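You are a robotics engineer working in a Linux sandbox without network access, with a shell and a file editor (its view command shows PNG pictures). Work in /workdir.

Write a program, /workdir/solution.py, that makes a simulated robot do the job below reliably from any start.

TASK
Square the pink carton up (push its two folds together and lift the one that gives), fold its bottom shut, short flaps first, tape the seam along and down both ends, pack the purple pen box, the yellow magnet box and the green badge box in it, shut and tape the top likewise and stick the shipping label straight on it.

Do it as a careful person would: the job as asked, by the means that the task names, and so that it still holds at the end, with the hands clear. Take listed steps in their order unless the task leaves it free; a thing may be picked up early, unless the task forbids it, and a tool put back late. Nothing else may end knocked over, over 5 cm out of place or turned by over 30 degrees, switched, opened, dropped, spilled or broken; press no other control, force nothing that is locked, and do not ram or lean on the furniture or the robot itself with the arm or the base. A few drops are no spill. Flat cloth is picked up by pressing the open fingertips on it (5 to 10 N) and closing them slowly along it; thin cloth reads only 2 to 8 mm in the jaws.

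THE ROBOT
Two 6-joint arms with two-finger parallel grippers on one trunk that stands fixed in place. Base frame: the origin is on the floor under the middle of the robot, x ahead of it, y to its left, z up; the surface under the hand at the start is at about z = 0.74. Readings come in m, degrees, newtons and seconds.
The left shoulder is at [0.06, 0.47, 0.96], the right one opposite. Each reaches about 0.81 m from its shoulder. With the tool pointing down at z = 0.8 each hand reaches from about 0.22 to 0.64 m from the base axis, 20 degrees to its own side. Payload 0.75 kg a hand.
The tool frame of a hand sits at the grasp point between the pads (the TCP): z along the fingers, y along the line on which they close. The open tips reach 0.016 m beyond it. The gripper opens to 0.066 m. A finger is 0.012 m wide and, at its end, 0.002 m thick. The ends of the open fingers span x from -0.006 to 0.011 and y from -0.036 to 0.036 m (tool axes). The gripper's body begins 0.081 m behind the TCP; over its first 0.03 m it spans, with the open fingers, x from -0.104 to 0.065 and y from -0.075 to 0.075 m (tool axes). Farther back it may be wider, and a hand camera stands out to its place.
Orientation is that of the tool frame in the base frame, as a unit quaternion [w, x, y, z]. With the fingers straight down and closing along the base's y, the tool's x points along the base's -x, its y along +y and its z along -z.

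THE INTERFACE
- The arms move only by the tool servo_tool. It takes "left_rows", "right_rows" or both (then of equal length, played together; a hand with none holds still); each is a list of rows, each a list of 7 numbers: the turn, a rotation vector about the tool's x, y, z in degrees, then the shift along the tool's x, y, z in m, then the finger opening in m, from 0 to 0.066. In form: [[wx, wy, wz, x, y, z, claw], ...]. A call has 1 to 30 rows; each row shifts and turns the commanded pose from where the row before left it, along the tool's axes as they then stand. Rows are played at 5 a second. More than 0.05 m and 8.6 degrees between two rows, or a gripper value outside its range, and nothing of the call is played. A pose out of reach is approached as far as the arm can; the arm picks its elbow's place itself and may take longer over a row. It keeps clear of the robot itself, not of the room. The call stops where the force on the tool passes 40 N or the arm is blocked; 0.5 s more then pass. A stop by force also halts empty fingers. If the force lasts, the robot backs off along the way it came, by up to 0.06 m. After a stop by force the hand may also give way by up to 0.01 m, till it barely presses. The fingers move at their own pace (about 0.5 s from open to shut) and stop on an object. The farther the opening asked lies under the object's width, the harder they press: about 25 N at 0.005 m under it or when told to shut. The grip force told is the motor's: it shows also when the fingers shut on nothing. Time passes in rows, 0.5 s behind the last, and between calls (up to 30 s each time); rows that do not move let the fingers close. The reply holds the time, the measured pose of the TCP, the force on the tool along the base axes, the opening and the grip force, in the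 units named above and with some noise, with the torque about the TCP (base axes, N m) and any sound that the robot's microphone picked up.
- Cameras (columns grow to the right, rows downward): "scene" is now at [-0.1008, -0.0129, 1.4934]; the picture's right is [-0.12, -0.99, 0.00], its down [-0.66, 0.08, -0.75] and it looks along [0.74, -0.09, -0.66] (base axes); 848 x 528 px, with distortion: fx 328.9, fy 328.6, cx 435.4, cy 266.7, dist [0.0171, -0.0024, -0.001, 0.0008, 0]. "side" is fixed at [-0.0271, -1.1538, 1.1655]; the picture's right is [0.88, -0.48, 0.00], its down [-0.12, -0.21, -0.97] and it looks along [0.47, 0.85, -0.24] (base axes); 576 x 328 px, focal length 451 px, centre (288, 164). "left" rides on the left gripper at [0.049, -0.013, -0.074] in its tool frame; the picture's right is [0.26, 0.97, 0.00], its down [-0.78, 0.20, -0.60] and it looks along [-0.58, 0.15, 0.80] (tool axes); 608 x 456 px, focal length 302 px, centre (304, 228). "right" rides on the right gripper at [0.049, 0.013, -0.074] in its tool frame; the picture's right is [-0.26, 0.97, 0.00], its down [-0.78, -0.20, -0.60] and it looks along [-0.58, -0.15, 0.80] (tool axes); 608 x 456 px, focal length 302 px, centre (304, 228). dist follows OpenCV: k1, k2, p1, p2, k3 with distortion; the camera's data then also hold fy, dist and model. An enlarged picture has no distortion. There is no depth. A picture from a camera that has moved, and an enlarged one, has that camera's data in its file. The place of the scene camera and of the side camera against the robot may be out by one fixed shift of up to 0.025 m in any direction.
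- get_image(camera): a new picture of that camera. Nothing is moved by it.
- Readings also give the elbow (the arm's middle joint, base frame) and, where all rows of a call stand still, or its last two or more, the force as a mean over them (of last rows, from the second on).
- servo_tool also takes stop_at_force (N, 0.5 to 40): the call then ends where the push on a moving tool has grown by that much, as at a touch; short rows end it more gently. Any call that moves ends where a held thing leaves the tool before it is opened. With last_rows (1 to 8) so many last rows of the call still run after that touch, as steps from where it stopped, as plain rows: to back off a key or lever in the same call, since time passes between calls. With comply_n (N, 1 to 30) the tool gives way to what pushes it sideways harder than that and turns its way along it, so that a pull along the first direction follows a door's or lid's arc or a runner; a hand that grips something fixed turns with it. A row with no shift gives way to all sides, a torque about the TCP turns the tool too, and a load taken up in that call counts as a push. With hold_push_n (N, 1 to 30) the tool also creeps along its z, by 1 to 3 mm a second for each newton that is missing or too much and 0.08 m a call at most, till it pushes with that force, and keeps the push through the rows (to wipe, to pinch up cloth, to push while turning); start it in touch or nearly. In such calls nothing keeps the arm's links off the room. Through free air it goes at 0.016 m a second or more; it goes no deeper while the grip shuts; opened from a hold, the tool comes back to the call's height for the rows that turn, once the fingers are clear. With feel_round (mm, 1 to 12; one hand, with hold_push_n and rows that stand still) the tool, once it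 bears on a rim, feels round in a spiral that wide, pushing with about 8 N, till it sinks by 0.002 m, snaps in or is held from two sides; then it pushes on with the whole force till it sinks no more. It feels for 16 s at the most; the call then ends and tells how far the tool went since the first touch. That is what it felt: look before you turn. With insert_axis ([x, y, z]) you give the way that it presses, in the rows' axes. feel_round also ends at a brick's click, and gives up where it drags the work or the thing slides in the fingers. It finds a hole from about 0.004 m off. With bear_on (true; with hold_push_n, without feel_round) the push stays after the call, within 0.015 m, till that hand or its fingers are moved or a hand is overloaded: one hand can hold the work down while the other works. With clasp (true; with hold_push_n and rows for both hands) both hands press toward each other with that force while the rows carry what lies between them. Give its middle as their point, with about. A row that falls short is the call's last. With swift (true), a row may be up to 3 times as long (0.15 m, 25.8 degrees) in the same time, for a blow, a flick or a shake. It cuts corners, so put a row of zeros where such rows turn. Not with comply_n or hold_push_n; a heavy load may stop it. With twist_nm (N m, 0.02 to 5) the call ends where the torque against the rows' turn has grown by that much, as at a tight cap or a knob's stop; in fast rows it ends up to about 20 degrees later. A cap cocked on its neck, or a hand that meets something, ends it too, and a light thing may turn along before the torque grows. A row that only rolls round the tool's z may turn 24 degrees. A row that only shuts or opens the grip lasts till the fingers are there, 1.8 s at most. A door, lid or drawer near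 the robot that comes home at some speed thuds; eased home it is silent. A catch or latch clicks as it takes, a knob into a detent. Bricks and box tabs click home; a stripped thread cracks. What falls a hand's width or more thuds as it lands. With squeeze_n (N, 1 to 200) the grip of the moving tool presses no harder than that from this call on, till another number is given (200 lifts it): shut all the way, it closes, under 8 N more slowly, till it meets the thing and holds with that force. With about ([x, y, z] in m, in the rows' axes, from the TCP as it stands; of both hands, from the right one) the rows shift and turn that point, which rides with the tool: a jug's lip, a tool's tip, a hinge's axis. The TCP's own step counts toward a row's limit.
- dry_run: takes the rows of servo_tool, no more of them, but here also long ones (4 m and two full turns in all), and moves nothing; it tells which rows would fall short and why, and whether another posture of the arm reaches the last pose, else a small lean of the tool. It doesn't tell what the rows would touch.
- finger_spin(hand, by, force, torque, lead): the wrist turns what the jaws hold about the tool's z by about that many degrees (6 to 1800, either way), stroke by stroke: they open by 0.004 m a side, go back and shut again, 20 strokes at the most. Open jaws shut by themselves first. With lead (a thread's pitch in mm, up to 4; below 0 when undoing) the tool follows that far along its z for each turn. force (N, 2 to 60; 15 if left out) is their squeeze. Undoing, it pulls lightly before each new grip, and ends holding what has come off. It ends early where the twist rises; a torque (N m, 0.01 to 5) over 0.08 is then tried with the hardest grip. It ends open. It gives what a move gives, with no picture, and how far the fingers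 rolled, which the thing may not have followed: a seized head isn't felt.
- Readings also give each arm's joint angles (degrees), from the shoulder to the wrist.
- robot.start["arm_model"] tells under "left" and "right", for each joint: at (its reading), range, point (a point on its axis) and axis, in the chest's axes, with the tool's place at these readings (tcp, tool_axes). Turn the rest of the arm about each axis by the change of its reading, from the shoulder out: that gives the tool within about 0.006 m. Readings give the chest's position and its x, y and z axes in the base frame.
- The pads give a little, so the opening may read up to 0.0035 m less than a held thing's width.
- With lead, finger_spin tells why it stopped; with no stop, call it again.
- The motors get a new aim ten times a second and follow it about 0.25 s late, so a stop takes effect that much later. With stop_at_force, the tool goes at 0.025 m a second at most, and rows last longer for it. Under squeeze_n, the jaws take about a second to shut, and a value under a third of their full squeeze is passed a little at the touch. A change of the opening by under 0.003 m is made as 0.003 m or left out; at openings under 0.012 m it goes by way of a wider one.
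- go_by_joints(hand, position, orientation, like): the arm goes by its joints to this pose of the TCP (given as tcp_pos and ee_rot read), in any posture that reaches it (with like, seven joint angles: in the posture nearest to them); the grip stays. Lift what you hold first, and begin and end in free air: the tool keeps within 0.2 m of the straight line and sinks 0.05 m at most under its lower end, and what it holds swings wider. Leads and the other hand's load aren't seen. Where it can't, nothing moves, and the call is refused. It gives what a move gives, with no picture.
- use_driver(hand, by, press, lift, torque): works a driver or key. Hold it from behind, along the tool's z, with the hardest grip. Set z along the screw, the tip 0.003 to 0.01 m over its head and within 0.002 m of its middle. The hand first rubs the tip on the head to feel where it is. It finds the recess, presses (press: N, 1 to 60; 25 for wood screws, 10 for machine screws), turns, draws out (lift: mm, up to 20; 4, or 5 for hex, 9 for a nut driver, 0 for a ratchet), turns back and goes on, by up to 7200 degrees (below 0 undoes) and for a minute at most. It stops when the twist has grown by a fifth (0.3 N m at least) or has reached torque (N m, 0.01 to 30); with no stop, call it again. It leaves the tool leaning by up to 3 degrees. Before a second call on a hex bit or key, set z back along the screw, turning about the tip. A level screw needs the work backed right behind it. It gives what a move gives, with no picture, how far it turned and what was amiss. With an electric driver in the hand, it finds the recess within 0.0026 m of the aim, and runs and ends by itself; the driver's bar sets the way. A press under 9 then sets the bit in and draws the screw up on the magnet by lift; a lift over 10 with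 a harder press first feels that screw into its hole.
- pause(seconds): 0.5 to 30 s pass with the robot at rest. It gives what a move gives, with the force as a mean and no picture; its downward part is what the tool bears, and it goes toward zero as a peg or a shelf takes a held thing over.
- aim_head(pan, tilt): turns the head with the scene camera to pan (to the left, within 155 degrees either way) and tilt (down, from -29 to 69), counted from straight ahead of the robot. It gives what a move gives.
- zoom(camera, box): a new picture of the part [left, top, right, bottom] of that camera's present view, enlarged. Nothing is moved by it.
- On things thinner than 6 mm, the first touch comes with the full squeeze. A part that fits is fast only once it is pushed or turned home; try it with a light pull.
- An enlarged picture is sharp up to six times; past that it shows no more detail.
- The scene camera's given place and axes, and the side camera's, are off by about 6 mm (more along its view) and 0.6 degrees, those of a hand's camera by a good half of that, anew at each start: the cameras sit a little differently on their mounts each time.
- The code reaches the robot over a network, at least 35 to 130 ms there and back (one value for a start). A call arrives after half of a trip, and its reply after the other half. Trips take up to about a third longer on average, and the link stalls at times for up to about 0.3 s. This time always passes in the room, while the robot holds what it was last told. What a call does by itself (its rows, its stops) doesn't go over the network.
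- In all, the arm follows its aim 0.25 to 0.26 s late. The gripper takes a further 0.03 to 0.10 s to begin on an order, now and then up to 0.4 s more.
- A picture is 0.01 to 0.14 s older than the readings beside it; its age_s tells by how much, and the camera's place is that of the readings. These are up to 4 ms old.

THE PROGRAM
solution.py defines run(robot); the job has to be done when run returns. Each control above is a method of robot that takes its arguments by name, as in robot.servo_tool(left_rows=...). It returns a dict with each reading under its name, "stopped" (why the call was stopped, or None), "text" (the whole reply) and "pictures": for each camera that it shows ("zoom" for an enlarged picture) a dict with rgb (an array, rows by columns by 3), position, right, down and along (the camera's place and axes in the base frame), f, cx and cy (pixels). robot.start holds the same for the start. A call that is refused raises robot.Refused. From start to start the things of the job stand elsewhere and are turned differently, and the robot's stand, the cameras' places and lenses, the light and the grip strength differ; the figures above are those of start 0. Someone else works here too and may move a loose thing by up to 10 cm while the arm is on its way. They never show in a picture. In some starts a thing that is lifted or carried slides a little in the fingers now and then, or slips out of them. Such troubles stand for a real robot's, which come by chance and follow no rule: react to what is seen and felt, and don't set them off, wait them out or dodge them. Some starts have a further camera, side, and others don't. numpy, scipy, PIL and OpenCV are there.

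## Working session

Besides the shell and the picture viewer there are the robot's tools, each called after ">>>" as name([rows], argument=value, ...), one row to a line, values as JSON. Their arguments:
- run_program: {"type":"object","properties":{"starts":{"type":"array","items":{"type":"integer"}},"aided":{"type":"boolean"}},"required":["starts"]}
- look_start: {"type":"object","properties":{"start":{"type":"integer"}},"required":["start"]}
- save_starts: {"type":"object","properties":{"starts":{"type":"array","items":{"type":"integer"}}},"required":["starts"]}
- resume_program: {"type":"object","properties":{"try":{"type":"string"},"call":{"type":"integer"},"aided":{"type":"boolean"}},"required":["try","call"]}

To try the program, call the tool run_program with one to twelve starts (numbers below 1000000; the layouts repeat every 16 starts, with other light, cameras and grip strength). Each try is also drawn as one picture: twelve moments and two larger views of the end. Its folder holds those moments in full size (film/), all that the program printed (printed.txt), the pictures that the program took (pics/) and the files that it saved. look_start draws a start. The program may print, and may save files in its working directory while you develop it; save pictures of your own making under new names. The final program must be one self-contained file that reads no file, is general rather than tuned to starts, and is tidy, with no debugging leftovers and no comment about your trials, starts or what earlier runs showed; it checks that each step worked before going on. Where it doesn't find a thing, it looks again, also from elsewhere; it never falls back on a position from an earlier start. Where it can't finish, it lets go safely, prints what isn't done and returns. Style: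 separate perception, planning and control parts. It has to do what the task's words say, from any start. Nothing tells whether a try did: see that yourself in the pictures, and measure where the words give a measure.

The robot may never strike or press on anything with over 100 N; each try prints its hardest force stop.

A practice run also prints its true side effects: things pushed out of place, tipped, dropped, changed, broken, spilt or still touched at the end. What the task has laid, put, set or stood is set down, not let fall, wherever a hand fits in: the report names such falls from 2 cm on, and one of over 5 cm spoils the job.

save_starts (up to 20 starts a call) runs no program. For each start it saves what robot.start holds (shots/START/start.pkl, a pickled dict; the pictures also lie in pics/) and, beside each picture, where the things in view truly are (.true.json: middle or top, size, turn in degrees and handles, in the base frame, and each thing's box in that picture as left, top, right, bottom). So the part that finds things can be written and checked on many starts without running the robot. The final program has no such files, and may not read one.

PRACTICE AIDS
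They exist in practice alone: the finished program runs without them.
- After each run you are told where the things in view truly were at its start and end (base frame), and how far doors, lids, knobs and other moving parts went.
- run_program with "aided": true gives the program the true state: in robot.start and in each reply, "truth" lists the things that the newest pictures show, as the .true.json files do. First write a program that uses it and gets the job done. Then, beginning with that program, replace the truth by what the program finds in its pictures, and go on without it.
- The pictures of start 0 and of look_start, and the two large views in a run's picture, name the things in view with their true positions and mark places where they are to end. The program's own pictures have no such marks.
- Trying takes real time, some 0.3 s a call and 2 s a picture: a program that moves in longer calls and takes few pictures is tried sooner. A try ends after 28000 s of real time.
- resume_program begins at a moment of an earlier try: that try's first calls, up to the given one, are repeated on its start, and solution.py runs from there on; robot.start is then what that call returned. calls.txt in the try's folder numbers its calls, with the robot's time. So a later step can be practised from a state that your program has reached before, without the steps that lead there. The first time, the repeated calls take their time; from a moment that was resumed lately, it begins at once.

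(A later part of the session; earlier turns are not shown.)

```bash
cd /workdir; sed -n 60,235p dev/plan.py
```

```text
    if q is None:
        return None, -90.0
    postures = (q, np.r_[q[:3], wrap(q[3] + 180), -q[4], wrap(q[5] + 180)])
    return max(((q, follow(hand, q, ways)) for q in postures), key=lambda result: min(result[1], 15) + (result[0][4] > 0))


def in_a_row(plan):
    """A plan is a list of ways, or a tuple of such lists, one for each stage."""
    return sum(plan, []) if isinstance(plan, tuple) else plan


def roomiest(hand, plans):
    """The first plan that leaves the joints room enough, or else the one that leaves most."""
    best = None
    for plan in plans:
        room = best_posture(hand, in_a_row(plan))[1]
        if best is None or room > best[0]:
            best = room, plan
        if room >= 12:
            break
    return best[1]


def lifted(way, by):
    return Way(way.p + by, way.R, way.grip, np.zeros(3))


def plan_retreat(hand, q, back):
    """Back along the fingers, and then up as far as is needed to clear the carton and the arm reaches."""
    p, R = forward(hand, q)
    ways = [Way(p, R)]
    for point in [p - R @ Z * back + Z * 0.01] + [np.r_[(p - R @ Z * back)[:2], z] for z in np.arange(p[2] + 0.06, 1.09, 0.04)]:
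        if follow(hand, q, ways + [Way(point, R)]) > 1:
            ways.append(Way(point, R))
    return ways


def flap_point(carton, inward, angle, radius, off=0.0):
    """A point off the outside of the upper flap that shuts toward inward, and the way to push it."""
    long = abs(inward @ carton.a) > 0.5
    hinge = carton.at(z=LONG_HINGE if long else SHORT_HINGE) - inward * ((WIDTH if long else LENGTH) + CARD) / 2
    normal = inward * cosd(angle) - Z * sind(angle)
    return hinge + (Z * cosd(angle) + inward * sind(angle)) * radius - normal * off, normal


def plan_showing(hand, eye):
    """Postures in which the shut fingers show their point to the eye."""
    s = HANDS[hand]
    for x, y, z, toward, lean in ((0.4, 0.32, 0.85, 180, 20), (0.32, 0.3, 0.93, -70, 80), (0.52, 0.3, 0.87, -90, 45),
                                  (0.42, 0, 0.85, -90, 35), (0.43, -0.01, 0.96, -112, 85), (0.3, 0.05, 1, -95, 45),
                                  (0.36, 0.2, 0.86, 90, 35), (0.46, 0.2, 0.93, -10, 88), (0.3, -0.1, 0.94, -25, 88)):
        point = np.array([x, s * y, z])
        yield tips(point, frame(leaning(along(s * toward), lean) @ Z, x=eye - point), SHUT)


def outline(place, step=0.01):
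    """Points round a thing's footprint."""
    us, across = (np.linspace(-s / 2, s / 2, int(s / step) + 2) for s in place.size[:2])
    return np.array([place.at(u, a) for u in us for a in across if u in us[[0, -1]] or a in across[[0, -1]]])


def distance_to(points, places):
    """How far the nearest of the points lies from the things' footprints."""
    return min(np.linalg.norm(np.maximum(np.abs((points - place.middle) @ np.array([place.u, place.a]).T)
                                         - np.array(place.size[:2]) / 2, 0), axis=1).min() for place in places)


def plan_box_grip(box, pitch, roll=0.0, above=0.0, grip=None):
    """The fingertips on both long sides of a box."""
    return tips(box.at(z=above), rot(box.u, roll) @ leaning(box.u, pitch), grip)


def choose_box_grip(box, others, pitch):
    """The box's frame turned to suit the left hand, and the hand's pitch and roll: as near to upright as it reaches."""
    best = None
    for turn in range(0, 360, 90 if box.size[0] < OPEN - 0.01 else 180):
        place = box._replace(yaw=wrap(box.yaw + turn))
        crowded = max(0, 0.015 - distance_to(np.array([place.at(u, a) for u in (-0.012, 0.012) for a in (-0.045, 0.045)]), others))
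        for more in (0, 8, -8, 16, -16, 24, -24, 36, -36):
            for roll in (0, 5, -5, 10, -10, 20, -20):
                ways = [plan_box_grip(place, pitch + more, roll, above) for above in (0.09, 0)]
                cost = abs(more) + 3 * abs(roll) + abs(wrap(place.yaw + 30)) / 10 + 4000 * crowded + 15 * (turn % 180 > 0)
                if (best is None or cost < best[0]) and best_posture('left', ways)[1] > 8:
                    best = cost, place, pitch + more, roll
    require(best is not None, 'a box is out of reach')
    return best[1:]


def plan_parking(box, others):
    """The nearest free place to the left of the work."""
    places = [Place(np.array([x, y, box.middle[2]]), -15, box.size) for x in (0.38, 0.42, 0.46, 0.5) for y in np.arange(0.27, 0.43, 0.025)]

    def cost(place):
        crowded = max(0, 0.045 - distance_to(outline(place), others))
        return np.linalg.norm(place.middle - box.middle) + 20 * crowded + 5 * max(0, 0.36 - place.at(-box.size[0] / 2)[0])
    return min(places, key=cost)


def plan_drag(flat, goal, hand):
    """A hand comes down on the flat carton, draws it to goal and rises again."""
    def ways(u, z, swing, lean):
        def on(place, above, push=(0, 0, 0)):
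            return tips(place.at(u, 0, z + above), leaning(along(place.yaw + swing), lean), OPEN, push)
        pull = 3 * unit(goal.at(u) - flat.at(u)) - Z * 9
        return [on(flat, 0.09), on(flat, 0.015), on(flat, 0, -Z * 9), *(on(flat.toward(goal, t), 0, pull) for t in (0.1, 0.4, 0.7, 1)),
                on(goal, 0, -Z * 6), on(goal, 0.003), on(goal, 0.09)]
    if hand == 'right':
        return ways(0.2, 0.015, 90, 12)
    return roomiest(hand, (ways(-0.075, 0.011, swing, lean) for swing, lean in ((25, 30), (45, 33), (60, 36), (60, 42))))


def plan_fold(flat, hand, point, lean, push=(0, 0, 0)):
    """Both fingers of a hand against a fold, with the edge of their flanks at point."""
    s = HANDS[hand]
    R = frame(s * flat.u * sind(lean) - Z * cosd(lean), x=-flat.u)
    p = point - R @ fold_contact(hand)
    lowest = min((p + R @ [x, 0, TIP])[2] for x in (-0.005, 0.01))
    return Way(p + Z * max(0, TABLE - lowest), R, OPEN, np.array(push, float))


def fold_contact(hand):
    """Where a fold meets the fingers' flanks, in the tool's axes."""
    return np.array([-0.005, 0, 0.013] if hand == 'left' else [0.011, 0, 0.008])


def plan_corner(flat, fold, angle, push):
    """The right hand's flanks over the corner that rises as the tube opens to angle from its left fold."""
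    lean, up = np.interp(angle, (30, 75, 92), (4, -18, -38)), np.interp(angle, (30, 92), (0, 0.012))
    corner = fold + flat.u * (LENGTH + CARD) + (flat.u * cosd(angle) + Z * sind(angle)) * (WIDTH + CARD)
    way = plan_fold(flat, 'right', corner, lean, push)
    return way._replace(p=way.p - way.R @ [0.31 * up, 0, -up])


def plan_pinch(carton, hand, flare, lean, grip=None, out=0.0, force=0.0):
    """A hand round the edge of the long flap of its side, with the flap turned outward by flare."""
    s = HANDS[hand]
    point, normal = flap_point(carton, -s * carton.a, -flare, FLAP - 0.024)
    R = rot(carton.u, -s * (3 + 0.45 * min(flare, 20))) @ leaning(carton.u, lean)
    return tips(point - carton.u * 0.07 + carton.a * s * out, R, grip, -normal * force)


def plan_carry(carton, goal, hand, flare, bend):
    """A hand's ways to pinch its flap, to draw the carton to goal, and to bend the flap outward and let go."""
    def stages(lean):
        take = plan_pinch(carton, hand, flare, lean)
        draw = [lifted(plan_pinch(carton.toward(goal, t), hand, flare, lean), Z * 0.004) for t in np.linspace(0, 1, 5)]
        bent = [plan_pinch(goal, hand, angle, lean, 0.03, 0.013, angle / 14) for angle in (25, 50) if bend]
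        free = plan_pinch(goal, hand, 22 if bend else flare, lean, 0.05)
        return ([lifted(take, Z * 0.05)._replace(grip=OPEN), take], draw + [plan_pinch(goal, hand, flare, lean)],
                bent, [free, lifted(free, Z * 0.05)])
    return roomiest(hand, map(stages, (30, 34, 38, 42) if hand == 'left' else (-5, -15)))


def plan_short_flap(carton, hand, last):
    """From outside the short flap at the hand's end to well past shut, with the fingers' ends square to it at first."""
    inward, ways = HANDS[hand] * carton.u, []
    for angle, radius, lean, swing, off, force in (
            (0, 0.066, 74, 0, 0.035, 0), (3, 0.066, 74, 0, 0.004, 1), (30, 0.064, 62, 0, 0.004, 3), (55, 0.058, 46, 0, 0.004, 4),
            (90, 0.05, 28, -10, 0.005, 4), (120, 0.047, 14, -20, 0.008, 4), (last, 0.047, 5, -20, 0.011, 4)):
        point, normal = flap_point(carton, inward, angle, radius, off)
        ways.append(tips(point, leaning(rot(Z, swing) @ inward, lean), 0.025, normal * force))
    return ways


def plan_long_flap(carton, hand, stances):
    inward, ways = -HANDS[hand] * carton.a, []
    for angle, radius, lean, off, force in stances:
        point, normal = flap_point(carton, inward, angle, radius, off)
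        swing = np.interp(angle, (30, 90), (4, 14)) if hand == 'left' else max(0, -22 - carton.yaw) + np.interp(angle, (0, 30, 55), (0, 4, 0))
        ways.append(tips(point - carton.u * (0.005 if hand == 'left' else 0.02), leaning(rot(Z, swing) @ inward, lean), 0.04, normal * force))
    return ways


def plan_hold(carton, stances):
    """The left hand's fingertips over the carton's top, leaning in from its near end or, swung round, from its side."""
    return [tips(carton.at(u, a, LID + z), leaning(along(carton.yaw - swing), lean), grip, -Z * force)
```

```bash
cd /workdir; sed -n 1,370p dev/job.py
```

```text
from vision import *

# ------------------------------------------------------- control of the job

HOME = {hand: Way(np.array([0.33, 0.47 * s, 1.09]), leaning(X, 12), OPEN, np.zeros(3)) for hand, s in HANDS.items()}


def see(*tags): pass  # dev
def part(plans, first, last=None):
    return {hand: ways[first:last] for hand, ways in plans.items()}


class Hands(Arms):
    """The moves that every step uses."""

    def enter(self, **plans):
        """Bring hands through free air to the first of their ways, in the posture that suits them all."""
        ways = {hand: in_a_row(plan) for hand, plan in plans.items()}
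        for hand, w in ways.items():
            posture, room = best_posture(hand, w)
            if room < 5: print('   room', hand, round(room))  # dev
            require(posture is not None, f'the {hand} arm does not reach its work')
            self.jump(hand, w[0].p, w[0].R, posture)
        self.move(**{hand: w[0] for hand, w in ways.items()})
        self.settle(*ways)

    def home(self, *hands):
        for hand in hands:
            self[hand].contact, self[hand].load = Z * TIP, []
            self.jump(hand, HOME[hand].p, HOME[hand].R, [0, 0, 90, 0, 70, 0])

    def bear(self, *hands):
        """Shift the hands' ways along their push to where they meet the work, so that the push is as planned."""
        arms = [self[hand] for hand in hands]
        before = arms[0].way.p
        for _ in range(3):
            past = np.clip(np.mean([arm.miss @ unit(arm.way.push) for arm in arms]), -0.012, 0.012)
            print('   bear', hands, round(past * 1000))  # dev
            if abs(past) < 0.002:
                break
            self.move(**{arm.hand: Way(arm.way.p + unit(arm.way.push) * past) for arm in arms}, speed=0.05)
        return arms[0].way.p - before

    def withdraw(self, hand, wider=0.016):
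        """From wherever it is: let go, draw back and up, and go home."""
        arm = self[hand]
        arm.contact, arm.load = Z * TIP, []
        for back in (0.04, 0.02, 0):
            try:
                arm.replan()
                if arm.p[2] < 1.05:
                    self.fingers(hand, min(OPEN, arm.gap + wider))
                    self.move(**{hand: plan_retreat(hand, arm.q, back)}, speed=0.1)
                return self.home(hand)
            except Trouble as trouble:
                print(f'While the {hand} hand drew back: {trouble}')


class TapeGun:
    """Takes the tape gun in the right hand, runs it over the carton and lays it back."""

    POSTURE = [-11, 10, 105, -170, -60, -10]

    def __init__(self, hands, eyes):
        self.hands, self.eyes, self.arm = hands, eyes, hands['right']
        self.place = self.look(*Eyes.WHOLE)
        self.hold = self.track = None
        self.taken = False

    def look(self, *where):
        roller, self.axes = self.eyes.find('tape gun', find_lying_gun, *(where or (self.place.at(-0.13, 0.03), 0.15)))
        self.lying = Place(roller, heading(self.axes[:, 0]))
        return self.lying

    def is_in_place(self):
        """Where someone else has shifted the gun, that is its place from then on."""
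        lying, on_plate = self.look(), self.axes[2, 2] > 0
        if on_plate and not self.taken and not lying.near(self.place, 0.035, 15) and lying.near(self.place, 0.15, 45):
            self.place = lying
        self.taken = not (on_plate and lying.near(self.place, 0.035, 15))
        return not self.taken

    def fetch(self, carton):
        """Bring a gun that has fallen back toward its place; held lightly, it hangs and can be laid on its plate."""
        hands = self.hands
        down, carry, lay = plan = choose_gun_fetch(self.lying.middle, self.axes, self.place, carton)
        hands.fingers('right', OPEN)
        hands.enter(right=plan)
        hands.move(right=down[1])
        hands.settle('right')
        hands.move(right=down[2], speed=0.05)
        hands.fingers('right', SHUT, 12)
        see('gun fetched', 'right')  # dev
        require(self.arm.gap > 0.012, 'the fingers have missed the tape gun')
        hands.move(right=carry, speed=0.1)
        see('gun hangs', 'right')  # dev
        hands.fingers('right', SHUT)
        hands.move(right=lay, speed=0.08)
        see('gun laid', 'right')  # dev
        hands.withdraw('right', OPEN)

    @property
    def held(self):
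        return self.hold is not None and 0.015 < self.arm.gap < 0.03

    def take(self, carton):
        require(self.is_in_place(), 'the tape gun is out of its place')
        hands, lying = self.hands, self.lying
        down, up = plan_gun_lift(lying)
        hands.jump('right', down[0].p, down[0].R, self.POSTURE)
        require(self.look().near(lying, 0.008, 3), 'the tape gun has moved')
        hands.move(right=down[:2])
        hands.settle('right')
        hands.move(right=down[2], speed=0.05)
        hands.fingers('right', SHUT)
        see('gun gripped', 'right')  # dev
        self.hold, self.track, self.taken = FRESH_HOLD, carton, True
        require(self.held, 'the fingers have missed the tape gun')
        hands.move(right=up[:-1], speed=0.1, turn=25, rest=0)
        self.arm.contact, self.arm.load = self.hold.roller, [(self.hold.roller + self.hold.axes @ GUN_MASS, -Z * GUN_WEIGHT)]
        hands.move(right=up[-1:] + plan_gun_approach(carton, self.hold))

    def sight(self):
        """See how the gun sits in the fingers."""
        arm = self.arm
        view = self.eyes.view(arm.p - Z * 0.06, 0.16)
        self.hold = find_held_gun(view, self.track, self.hold, arm.p, arm.R, arm.way.push) or self.hold
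        arm.contact = self.hold.roller

    def roll(self, *stances, **how):
        """Take the gun through stances along its track; gives what was heard."""
        self.hands.sounds = ''
        self.hands.move(right=[plan_tape(self.track, self.hold, *stance) for stance in stances], **{'speed': 0.035, **how})
        see('gun rolled', self, stances[-1])  # dev
        return self.hands.sounds

    def takes(self, *stances, **how):
        """Whether the tape is heard to unroll on the way."""
        heard = self.roll(*stances, **how)
        require('snap' not in heard, 'the tape has torn')
        return 'rip' in heard

    def shift_track(self, by):
        self.track = self.track._replace(middle=self.track.middle + by)

    def up_far_end(self):
        """Begin the strip low on the far end, and take it up and round the edge; it tears if it spans far."""
        self.shift_track(self.track.u * (0 if self.track.middle[2] > UPRIGHT else 0.005) - self.track.a * 0.005)
        for _ in range(4):
            self.roll((0.162, -0.044, -15), speed=0.08)
            self.sight()
            self.roll((0.162, -0.044, -15))
            self.hands.settle('right')
            if 'rip' in self.roll((0.136, -0.041, -20, -2), (0.136, -0.044, -22, -5, 2), (0.136, -0.044, -12, -3.3, -1),
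                                  (0.136, -0.008, -10, -3.3, -1.3), (0.136, -0.011, -22, -5, 2), speed=0.03, turn=15):
                break
            self.roll((0.162, -0.02, -15))
            self.shift_track(-self.track.u * 0.007)
        else:
            raise Trouble('the tape does not take on the far end')
        self.takes((0.136, -0.005, -12, -3.3, -1.3), (0.136, 0.012, -10, -2.5, -1.3), (0.134, 0.03, -5, -1, -0.5), speed=0.03)
        self.shift_track(self.track.a * 0.005)
        for _ in range(3):
            taken = self.land(0.106)
            if self.arm.miss[2] > -0.01:
                return taken or self.land_again(0.106)
            self.shift_track(-self.track.u * 0.01)
        raise Trouble('the roller does not find the top')

    def land(self, u, aside=0.0, force=6):
        """Lift the roller, aim it and set it on the seam; steered under load, the gun would swing in the fingers."""
        tilt = top_tilt(u)
        taken = self.takes((u + 0.008, 0.028, tilt - 6, -0.5, 0, aside))
        self.sight()
        return self.takes((u + 0.006, 0.028, tilt - 5, -0.5, 0, aside), (u, 0.014, tilt - 2, -0.5, 1, aside),
                          (u, 0.012, tilt, -0.5, force, aside), speed=0.03) or taken

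    def land_again(self, u):
        self.shift_track(self.track.a * next((aside for aside in (0, -0.01, 0.01, 0) if self.land(u, aside, 8)), 0))

    def along_top(self, *stops):
        for u in stops:
            self.shift_track(self.hands.bear('right'))
            if not self.takes((u, 0.012, top_tilt(u), 0, 6)):
                self.land_again(u)

    def down_near_end(self):
        """Feel for the near edge, roll down the end and tip the blade onto the tape."""
        self.shift_track(self.hands.bear('right'))
        for u in np.arange(-0.11, -0.2, -0.012).round(3).tolist():
            self.roll((u, 0.012, 55, 0, 6))
            if self.arm.miss[2] < -0.006:
                break
        else:
            raise Trouble('the roller does not find the near edge')
        self.shift_track(self.track.u * (u + 0.127))
        self.roll((-0.137, -0.032, 56))
        self.hands.move(left=Way(push=self.hands['left'].way.push - self.track.u * 2.5))
        for _ in range(6):
            if 'rip' in self.roll((-0.136, -0.032, 56, 3, 1), rest=2):
                break
            self.shift_track(unit(self.arm.way.push) * 0.005)
        else:
            raise Trouble('the tape does not take on the near end')
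        low = -0.057 if self.track.middle[2] > UPRIGHT else -0.05
        self.roll((-0.136, low, 58, 4.2, 1.5), speed=0.03)
        require(any('snap' in self.roll((-0.136, low + 0.001, tilt, 3), turn=12) for tilt in (48, 43, 38, 33, 28)), 'the blade does not cut')

    def put_back(self):
        """From anywhere on its track; the left hand leaves the carton once the gun is clear of it."""
        hands = self.hands
        down, up = plan_gun_lift(self.place._replace(middle=self.place.at(-GUN_CREEP)))
        if self.arm.load:
            clear, back = plan_gun_return(self.track, self.hold, self.arm.tip)
            hands.move(right=clear, speed=0.08)
            hands.withdraw('left')
            hands.move(right=back + up[-1:])
            hands.move(right=up[-2], speed=0.05)
            self.arm.contact, self.arm.load = Z * TIP, []
            hands.move(right=up[-3::-1], speed=0.1, turn=25, rest=0)
        hands.move(right=down[2]._replace(grip=SHUT, push=-Z * 2), speed=0.1, turn=25)
        see('gun laid', 'right')  # dev
        self.hold = None
        hands.fingers('right', 0.05)
        hands.move(right=down[1::-1], speed=0.1)
        hands.home('right')


class Job:
    """The steps of the job. Each looks at how things stand, acts, and looks again."""

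    def __init__(self, robot):
        self.hands = Hands(robot)
        self.eyes = Eyes(self.hands)

    def steps(self):
        return [('look round', self.survey), ('make room', self.clear_table), ('square the carton up', self.stand_up),
                ('shut and tape its bottom', self.seal), ('turn it over', self.turn_over),
                *((f'pack the {name} box', partial(self.pack, name)) for name in BOXES),
                ('shut and tape its top', self.seal), ('stick the label on', self.stick_label), ('put the tape gun back', self.tidy_gun)]

    def achieve(self, check, act, trouble, tries=4):
        """Act till the check finds that it has worked."""
        for _ in range(tries):
            if check():
                return
            try:
                act()
            except Trouble as setback:
                print(f'Setback: {setback}')
                see('setback')  # dev
                self.withdraw()
        require(check(), trouble)

    def withdraw(self):
        for hand in ('right', 'left'):
            self.hands.withdraw(hand)

    # ---- getting ready

    def survey(self):
        eyes = self.eyes
        self.hands.home(*HANDS)
        eyes.balance()
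        self.achieve(lambda: eyes.correction.any(), self.calibrate, 'the fingertips are not to be seen', 2)
        self.front = max(0.4, eyes.find("table's edge", find_table_edge) + 0.095)
        self.label = eyes.find('label', find_fed_label)
        self.gun = TapeGun(self.hands, eyes)
        print('   front', self.front, 'label', self.label, 'gun', self.gun.place)  # dev

    def calibrate(self):
        """Show the fingertips to the head's camera, and learn how the camera and the joints truly stand."""
        hands, sightings = self.hands, []
        for hand in HANDS:
            hands.fingers(hand, SHUT)
            for way in plan_showing(hand, self.eyes.overview['position']):
                hands.jump(hand, way.p, way.R, best_posture(hand, [way])[0])
                sightings += self.eyes.sighting(hand)
            hands.home(hand)
        found = calibration(sightings)
        require(found is not None, 'the sightings of the fingertips do not agree')
        self.eyes.correction, offsets = found
        for hand, offset in offsets.items():
            hands[hand].offset = offset
            hands[hand].read(hands[hand].reading)
            hands[hand].replan()
        print('   calibration', len(sightings), self.eyes.correction, offsets)  # dev

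    def obstacles(self, name):
        feeder = Place(self.label.at(0.012), self.label.yaw, (0.145, 0.12))
        return [box for other, box in self.boxes.items() if other != name] + [feeder]

    def pick(self, name, pitch, others, then=()):
        """Take a box in the left hand; gives the box's frame, and the hand's pitch and roll on it."""
        hands = self.hands
        box, pitch, roll = choose_box_grip(self.boxes[name], others, pitch)
        hands.enter(left=[plan_box_grip(box, pitch, roll, above, OPEN) for above in (0.09, 0, 0.09)] + list(then))
        hands.move(left=plan_box_grip(box, pitch, roll, 0.06))
        hands.settle('left')
        seen = self.eyes.find(f'{name} box', lambda view: find_box(view, name), box.middle, 0.16)
        print('   box', name, box, 'again', np.round((seen.middle - box.middle) * 1000), round(wrap(seen.yaw - box.yaw, 90)), pitch, roll)  # dev
        require(seen.near(box, 0.012, 10, 90), f'the {name} box has moved')
        hands.move(left=plan_box_grip(box, pitch, roll, -0.002), speed=0.07)
        hands.fingers('left', SHUT, 12)
        see('box gripped', 'left')  # dev
        require(hands['left'].gap > box.size[1] - 0.008, f'the fingers have missed the {name} box')
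        return box, pitch, roll

    def set_down(self, spot, pitch, roll, height):
        """Lift the box in the left hand to a height, and put it on the table."""
        hands = self.hands
        hands.shift('left', Z * (spot.middle[2] + height - hands['left'].tip[2]))
        hands.move(left=[plan_box_grip(spot, pitch, roll, above) for above in (height, 0.012)], turn=60)
        hands.move(left=plan_box_grip(spot, pitch, roll, -0.003), speed=0.04)
        hands.fingers('left', OPEN)
        hands.shift('left', Z * 0.09)
        hands.home('left')

    def clear_table(self):
        """Move the boxes out of the left hand's way."""
        def in_the_way():
            return [name for name, box in self.boxes.items() if outline(box)[:, 1].min() < 0.21]

        def is_clear():
            self.boxes = self.eyes.boxes(BOXES)
            return not in_the_way()

        def park():
            name = max(in_the_way(), key=lambda name: self.boxes[name].middle[1])
            box, pitch, roll = self.pick(name, 0, self.obstacles(name))
            self.set_down(plan_parking(box, self.obstacles(name)), pitch, roll, 0.055)

        self.achieve(is_clear, park, 'the boxes are in the way', 9)

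    # ---- squaring up

    def drag(self, flat, goal):
        hands, plans = self.hands, {hand: plan_drag(flat, goal, hand) for hand in HANDS}
        hands.enter(**plans)
        hands.move(**part(plans, 1, 3))
        hands.move(**part(plans, 3, -2), speed=0.06, turn=15)
        hands.move(**part(plans, -2))
        hands.home(*HANDS)

    def pop(self, flat):
        """Push the two folds together, the right one upward, and rock the fingers till that fold gives."""
        hands, u = self.hands, flat.u
        fold = flat.at(-(LENGTH + CARD) / 2, 0, 0.004)
        span = u * (LENGTH + WIDTH + CARD) + Z * 0.005

        def beside(off, above, left_push=(0, 0, 0), right_push=(0, 0, 0)):
            return {'left': plan_fold(flat, 'left', fold - u * off + Z * above, 10, left_push),
                    'right': plan_fold(flat, 'right', fold + span + u * off + Z * above, 10, right_push)}

        def press(tilt, force, more):
            hands.move(left=plan_fold(flat, 'left', fold, 23.6 + tilt + more, u * force - Z * 5),
                       right=plan_fold(flat, 'right', fold + rot(flat.a, -tilt) @ span, 17.4 - tilt + more, rot(flat.a, -tilt) @ u * -force),
                       speed=0.06, turn=15)
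            see('pressed', flat, (tilt, force, more))  # dev
            return np.linalg.norm(hands['right'].tip - hands['left'].tip)

        hands.enter(left=[plan_fold(flat, 'left', fold - u * 0.02 + Z * z, lean) for z, lean in ((0.09, 20), (0, 10), (0, 47))],
                    right=[beside(0.02, z)['right'] for z in (0.09, 0)])
        hands.move(**beside(0.018, 0.015))
        hands.settle(*HANDS)
        hands.move(**beside(0.018, 0, -Z * 3, -Z), speed=0.05)
        hands.move(**beside(0, 0, u * 6 - Z * 3, -u * 6), speed=0.04)
        shut = press(10, 6, -12)
        rocking = [(force, more * sign) for force, sign in ((9, 1), (10.5, -1), (12, 1)) for more in range(-9, 10, 3)]
        require(any(press(12, force, more) < shut - 0.011 for force, more in rocking), 'the fold does not give')
```

```bash
cd /workdir; sed -n 370,720p dev/job.py
```

```text
        require(any(press(12, force, more) < shut - 0.011 for force, more in rocking), 'the fold does not give')

    def take_corner(self, flat, angle):
        """Put the hands to a tube that is partly open."""
        fold = flat.at(-(LENGTH + CARD) / 2, 0, 0.004)
        left, right = plan_fold(flat, 'left', fold, 38), plan_corner(flat, fold, angle, np.zeros(3))
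        plans = {hand: [lifted(way, Z * above - flat.u * HANDS[hand] * 0.025) for above in (0.09, 0)]
                 for hand, way in (('left', left), ('right', right))}
        self.hands.enter(**plans)
        self.hands.move(**part(plans, 1), speed=0.08)
        self.hands.move(left=left, right=right, speed=0.04)

    def open_out(self, flat, first):
        """Lift the fold till the tube is square, and on beyond, so that it springs back no further than square."""
        hands, u = self.hands, flat.u
        fold, slide = flat.at(-(LENGTH + CARD) / 2, 0, 0.004), np.clip(flat.middle[1] + 0.17, 0, 0.08)
        for angle in (angle for angle in (45, 60, 75, 92) if angle > first):
            share = min(1, (angle - first) / (80 - first))
            hands.move(left=plan_fold(flat, 'left', fold + u * slide * share, 38 + 9 * share, u * 5 - Z * 1.5),
                       right=plan_corner(flat, fold + u * slide * share, angle, -u * 3 - Z * angle / 30), speed=0.08, rest=0)
        fold = fold + u * ((hands['left'].tip - fold) @ u)
        hands.move(right=plan_corner(flat, fold, 94, -u * 2 - Z * 7), speed=0.06)
        see('square', 'left', 'right')  # dev
        hands.move(left=[lifted(hands['left'].way, by) for by in (-u * 0.04, -u * 0.12 + Z * 0.2)])
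        hands.move(right=plan_corner(flat, fold, 106, -u - Z * 9), speed=0.05)
        hands.move(right=[plan_corner(flat, fold + u * 0.01, angle, -Z * 8) for angle in (120, 130, 138)], speed=0.06)
        see('overbent', 'right')  # dev
        hands.call('pause', seconds=4)
        hands.move(right=[lifted(plan_corner(flat, fold, angle, 0), (u + Z) * off)
                          for angle, off in ((130, 0.01), (115, 0.02), (100, 0.03), (85, 0.05))], speed=0.1)
        hands.home(*HANDS)

    def square(self):
        goal = Place(np.array([self.front, -0.11, TABLE]), -90)

        def is_square():
            _, self.tube, self.opening = self.eyes.find('carton', find_tube)
            print('   tube', self.tube, self.opening)  # dev
            return self.opening > 72

        def push_and_lift():
            self.clear_table()
            flat = Place(np.r_[self.tube.at(-WIDTH / 2 * cosd(self.opening))[:2], TABLE], self.tube.yaw)
            if self.opening < 12 and not flat.near(goal, 0.018, 5):
                return self.drag(flat, goal)
            for hand in HANDS:
                self.hands[hand].contact = fold_contact(hand)
            if self.opening < 12:
                self.pop(flat)
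            else:
                self.take_corner(flat, self.opening)
            self.open_out(flat, max(25, self.opening))

        self.achieve(is_square, push_and_lift, 'the carton does not stay square', 10)

    def stand_up(self):
        """Square the carton, and stand it on its top flaps."""
        hands, goal = self.hands, self.side_place(ON_FLAPS)
        self.carton, self.flaps = None, {'left': 0, 'right': 0, 'near': 0, 'far': 0}

        def stands():
            self.carton = self.carton and self.eyes.find('carton', lambda view: find_standing(view, goal, self.flaps))
            return bool(self.carton)

        def swing():
            self.square()
            ways = plan_stand_up(self.tube, goal)
            hands.enter(left=ways)
            hands.move(left=ways[1])
            hands.settle('left')
            hands.move(left=ways[2], speed=0.08)
            hands.fingers('left', SHUT, 15)
            see('flap pinched', 'left')  # dev
            require(hands['left'].gap > 0.0015, 'the fingers have missed the flap')
            self.carton = goal
            hands.move(left=ways[3:8], speed=0.1, turn=30)
            hands.move(left=ways[8], speed=0.03)
            see('stood', 'left')  # dev
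            hands.fingers('left', 0.04)
            hands.move(left=ways[9:], speed=0.1)
            hands.home('left')

        self.achieve(stands, swing, 'the carton does not stand')

    # ---- shutting and taping

    def look(self, **flaps):
        """Find the carton and its flaps, which are thought to stand at the given angles."""
        self.carton, self.flaps = self.eyes.carton(self.carton, {**self.flaps, **flaps})
        return self.carton

    def side_place(self, height):
        return Place(np.array([self.front + 0.01, -0.055, height]), -72)

    def bring(self, goal, spread=False):
        """Draw the carton to goal by its long flaps and, if asked, bend them outward; by its walls where they lean in."""
        hands, spreading = self.hands, [spread]

        def carry():
            plans = {hand: plan_carry(self.carton, goal, hand, float(np.clip(-self.flaps[hand], -10, 35)), spreading[0]) for hand in HANDS}
            take, draw, bend, leave = ({hand: plans[hand][k] for hand in HANDS} for k in range(4))
            hands.enter(**plans)
            hands.move(**take, speed=0.08)
            hands.move(**{hand: Way(grip=SHUT) for hand in HANDS}, rest=5, options={'squeeze_n': 12})
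            see('flaps pinched', 'left', 'right')  # dev
            require(all(hands[hand].gap > 0.0015 for hand in HANDS), 'the fingers have missed a flap')
            hands.move(**draw, speed=0.08, turn=25)
            self.carton = goal
            hands.move(**{hand: Way(grip=0.03) for hand in HANDS}, options={'squeeze_n': 200})
            if spreading[0]:
                hands.move(**bend, speed=0.06, rest=8)
                self.flaps.update(left=-15, right=-15)
                spreading[0] = False
            hands.move(**leave, speed=0.08)
            hands.home(*HANDS)

        def slide():
            plans = plan_slide(self.carton, goal)
            hands.enter(**plans)
            hands.move(**part(plans, 1, 2))
            hands.move(**part(plans, 2, -2), speed=0.05, turn=20)
            self.carton = goal
            hands.move(**part(plans, -2), speed=0.1)
            hands.home(*HANDS)

        self.achieve(lambda: self.look().near(goal, 0.02, 7) and not spreading[0], lambda: slide() if self.long_flaps_in() else carry(),
                     'the carton cannot be drawn into place')

    def long_flaps_in(self):
        return max(self.flaps['left'], self.flaps['right']) > 25

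    def shut_short_flaps(self):
        """Fold both well past shut and hold them there, so that they spring back no further than shut."""
        hands, empty = self.hands, self.carton.middle[2] > UPRIGHT
        self.bring(self.side_place(self.carton.middle[2]), empty or max(self.flaps['left'], self.flaps['right']) > -4)
        ways = {'left': plan_short_flap(self.carton, 'left', 148 if empty else 138), 'right': plan_short_flap(self.carton, 'right', 148)}
        hands.enter(**{hand: [lifted(w[0], Z * 0.04)] + w for hand, w in ways.items()})
        hands.move(**ways, speed=0.06, turn=30)
        see('short flaps', 'left', 'right')  # dev
        hands.call('pause', seconds=25)
        hands.move(**{hand: [lifted(w[5], Z * 0.005), lifted(w[4], Z * 0.02), lifted(w[4], Z * 0.11)] for hand, w in ways.items()}, speed=0.08)
        hands.home(*HANDS)
        self.look(near=85, far=85)
        require(min(self.flaps['near'], self.flaps['far']) > 55, 'a short flap has stayed open')

    def shut_long_flaps(self):
        """One after the other; in the end the left hand holds both down."""
        hands, carton, empty = self.hands, self.carton, self.carton.middle[2] > UPRIGHT
        plans = {'left': plan_back_stop(carton) if empty else plan_wedge(carton), 'right': plan_first_flap(carton)}
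        hands.enter(right=plans['right'], left=plans['left'] + ([] if empty else plan_climb(carton)) + plan_second_flap(carton) + plan_straddle(carton))
        hands.move(**part(plans, 1, 3), speed=0.06)
        if not empty:
            sunk = hands.bear('left')
            plans['left'] = [way._replace(p=way.p + sunk) for way in plans['left']]
        hands.move(**part(plans, 3), speed=0.06)
        see('first flap', 'left', 'right')  # dev
        require(np.linalg.norm(hands['right'].miss) < 0.025, 'the right flap has jammed')
        require(self.look(right=90).near(carton, 0.03, 10), 'the carton has slid away from the hand')
        carton, held = self.carton, hands['right'].way
        hands.move(left=plans['left'][1] if empty else plan_climb(carton))
        hands.move(left=plan_second_flap(carton), right=[held._replace(push=held.push + carton.a * brace) for brace in (0, 1.5, 3.5, 2, 0)], speed=0.05)
        see('second flap', 'left', 'right')  # dev
        require(np.linalg.norm(hands['left'].miss) < 0.025, 'the left flap has jammed')
        hands.call('pause', seconds=5)
        straddle = plan_straddle(self.look(left=90))
        hands.move(left=straddle[:-2], speed=0.1)
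        hands.settle('left')
        hands.move(left=straddle[-2:], speed=0.05)
        hands.move(right=[lifted(held, Z * 0.01), lifted(held, Z * 0.1 - carton.a * 0.06)])
        hands.home('right')
        see('straddle', 'left')  # dev
        self.look()
        require(min(self.flaps['left'], self.flaps['right']) > 65, 'a long flap has sprung open')

    def tape(self):
        hands, gun, carton = self.hands, self.gun, self.carton
        try:
            gun.take(carton)
            gun.up_far_end()
            gun.along_top(0.068, 0.03)
            beside = plan_side_hold(carton)
            hands.move(left=beside[:-1], speed=0.12)
            hands.move(left=beside[-1], speed=0.05)
            gun.along_top(-0.01, -0.05, -0.09)
            gun.down_near_end()
        finally:
            if gun.held:
                gun.put_back()

    def tidy_gun(self):
        self.achieve(self.gun.is_in_place, lambda: self.gun.fetch(self.look()), 'the tape gun cannot be brought to its place', 6)

    def seal(self):
        """Shut the flaps that point up, the short ones first, and tape the seam."""
        def is_sealed():
            carton = self.look()
            view = self.eyes.view(carton.middle, 0.18)
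            share = seam_tape(view, carton)
            if share < 0.15:
                self.flaps.update({side: min(self.flaps[side], 50) for side in HANDS})
                self.look()
            return share > 0.95 and end_is_taped(view, carton, -1) and end_is_taped(from_behind(carton), carton, 1)

        def from_behind(carton):
            self.hands.enter(right=plan_far_look(carton))
            view = self.eyes.hand_view('right')
            self.hands.home('right')
            return view

        def shut_and_tape():
            self.tidy_gun()
            if not self.long_flaps_in():
                self.shut_short_flaps()
                see('mark', 'short')  # dev
            self.bring(Place(np.array([self.front, -0.105, self.carton.middle[2]]), -23))
            see('mark', 'work')  # dev
            self.shut_long_flaps()
            see('mark', 'long')  # dev
            self.tape()

        self.achieve(is_sealed, shut_and_tape, 'the seam is not taped', 5)

    # ---- packing and labelling

    def turn_over(self):
        hands, goal = self.hands, Place(np.array([self.front - 0.015, 0, UPRIGHT]), -20)

        def is_turned():
            carton = self.look()
            return seam_tape(self.eyes.view(carton.middle, 0.18), carton) < 0.4

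        def clasp_and_turn():
            self.tidy_gun()
            self.clear_table()
            carton = self.look()
            plans = {hand: plan_turn_over(carton, goal, hand) for hand in HANDS}
            hands.enter(**plans)
            hands.move(**part(plans, 1, 2))
            hands.settle(*HANDS)
            hands.move(**part(plans, 2, 3), speed=0.04)
            hands.bear(*HANDS)
            see('clasped', 'left', 'right')  # dev
            hands.move(**part(plans, 3, -3), speed=0.08, turn=30)
            hands.move(**part(plans, -3, -2), speed=0.03)
            see('turned', 'left', 'right')  # dev
            hands.move(**part(plans, -2), speed=0.1)
            hands.home(*HANDS)

        self.achieve(is_turned, clasp_and_turn, 'the carton cannot be turned over', 3)
        self.carton, self.flaps = goal, dict.fromkeys(self.flaps, 0)
        self.bring(goal._replace(middle=goal.middle + Y * 0.015), True)

    def pack(self, name):
        hands = self.hands

        def is_packed():
            carton = self.look()
            self.boxes[name] = self.eyes.find(f'{name} box', lambda view: find_packed(view, carton, name))
            return self.boxes[name] is True

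        def put_in():
            carton, size = self.carton, self.boxes[name].size
            ways = [plan_packing(carton, name, size, above) for above in (0.21, 0.11, 0.07, 0.02)]
            box, pitch, roll = self.pick(name, PACKING[name][2], self.obstacles(name) + [carton], ways)
            width = hands['left'].gap
            try:
                hands.move(left=[plan_box_grip(box, pitch, roll, 0.21)] + ways[:2], turn=50)
                hands.settle('left')
                hands.move(left=ways[2:] + [plan_packing(carton, name, size, -0.002, 1.5)], speed=0.06)
                see('box in', 'left')  # dev
                require(hands['left'].miss[2] < 0.012, f'the {name} box does not go down')
            except Trouble:
                if hands['left'].gap > width - 0.008:
                    self.set_down(box, pitch, roll, 0.21)
                raise
            hands.fingers('left', min(OPEN, width + 0.014))
            hands.move(left=ways[::-1], speed=0.1)
            hands.home('left')

        self.achieve(is_packed, put_in, f'the {name} box is not in the carton', 6)
        del self.boxes[name]

    def stick_label(self):
        hands = self.hands

        def is_stuck():
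            top = self.look().middle[2] + LID
            view = self.eyes.view(self.carton.middle, 0.18)
            self.stuck = find_label(view, view.masks['pink'], top)
            print('   label on carton', self.stuck, self.carton)  # dev
            return self.stuck is not None

        def press(spot, *us):
            for u in us:
                hands.move(right=[plan_smoothing(spot, u, *step) for step in ((0.018,), (0, 6), (0, 6))], speed=0.06)
                if u != 0:
                    hands.move(right=plan_smoothing(spot, u, 0.018), rest=0)

        def peel_and_lay():
            label = self.eyes.find('label', find_fed_label, self.label.at(0.012), 0.13)
            (take, peel), lay, spot = plan_peeling(label), plan_laying(self.carton), label_spot(self.carton)
            hands.enter(left=take + peel + lay)
            hands.move(left=take[1])
            hands.settle('left')
            hands.move(left=take[2], speed=0.04)
            hands.fingers('left', SHUT)
            see('label pinched', 'left')  # dev
            hands.move(left=peel, speed=0.05)
            hands.move(left=lay[:2])
            left_behind = find_fed_label(self.eyes.view(label.at(0.012), 0.13))
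            require(not (left_behind and left_behind.near(label, 0.015, 10)), 'the label has stayed on its feeder')
            hands.settle('left')
            see('label over', 'left')  # dev
            hands.move(left=lay[2:5], speed=0.03)
            hands.enter(right=[plan_smoothing(spot, 0.04, 0.08), plan_smoothing(spot, -0.04, 0)])
            press(spot, 0.04, 0)
            hands.move(left=lay[5], rest=3)
            hands.move(left=lay[6], speed=0.04)
            hands.move(left=lay[7])
            hands.home('left')
            hands.move(right=plan_smoothing(spot, 0, 0.018), rest=0)
            press(spot, -0.04)
            hands.move(right=plan_smoothing(spot, -0.04, 0.1))
            hands.home('right')

        self.achieve(is_stuck, peel_and_lay, 'the label is not on the carton', 3)
        require(abs(wrap(self.stuck.yaw - self.carton.yaw, 180)) < 6, 'the label is askew')


def run(robot):
    job = Job(robot)
    steps = job.steps()
    for k, (_, step) in enumerate(steps):
        try:
            step()
        except Trouble as trouble:
            job.withdraw()
            print(f'Stopped: {trouble}. Not done: ' + '; '.join(name for name, _ in steps[k:]) + '.')
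            return
    print('The carton is packed, taped and labelled.')
```

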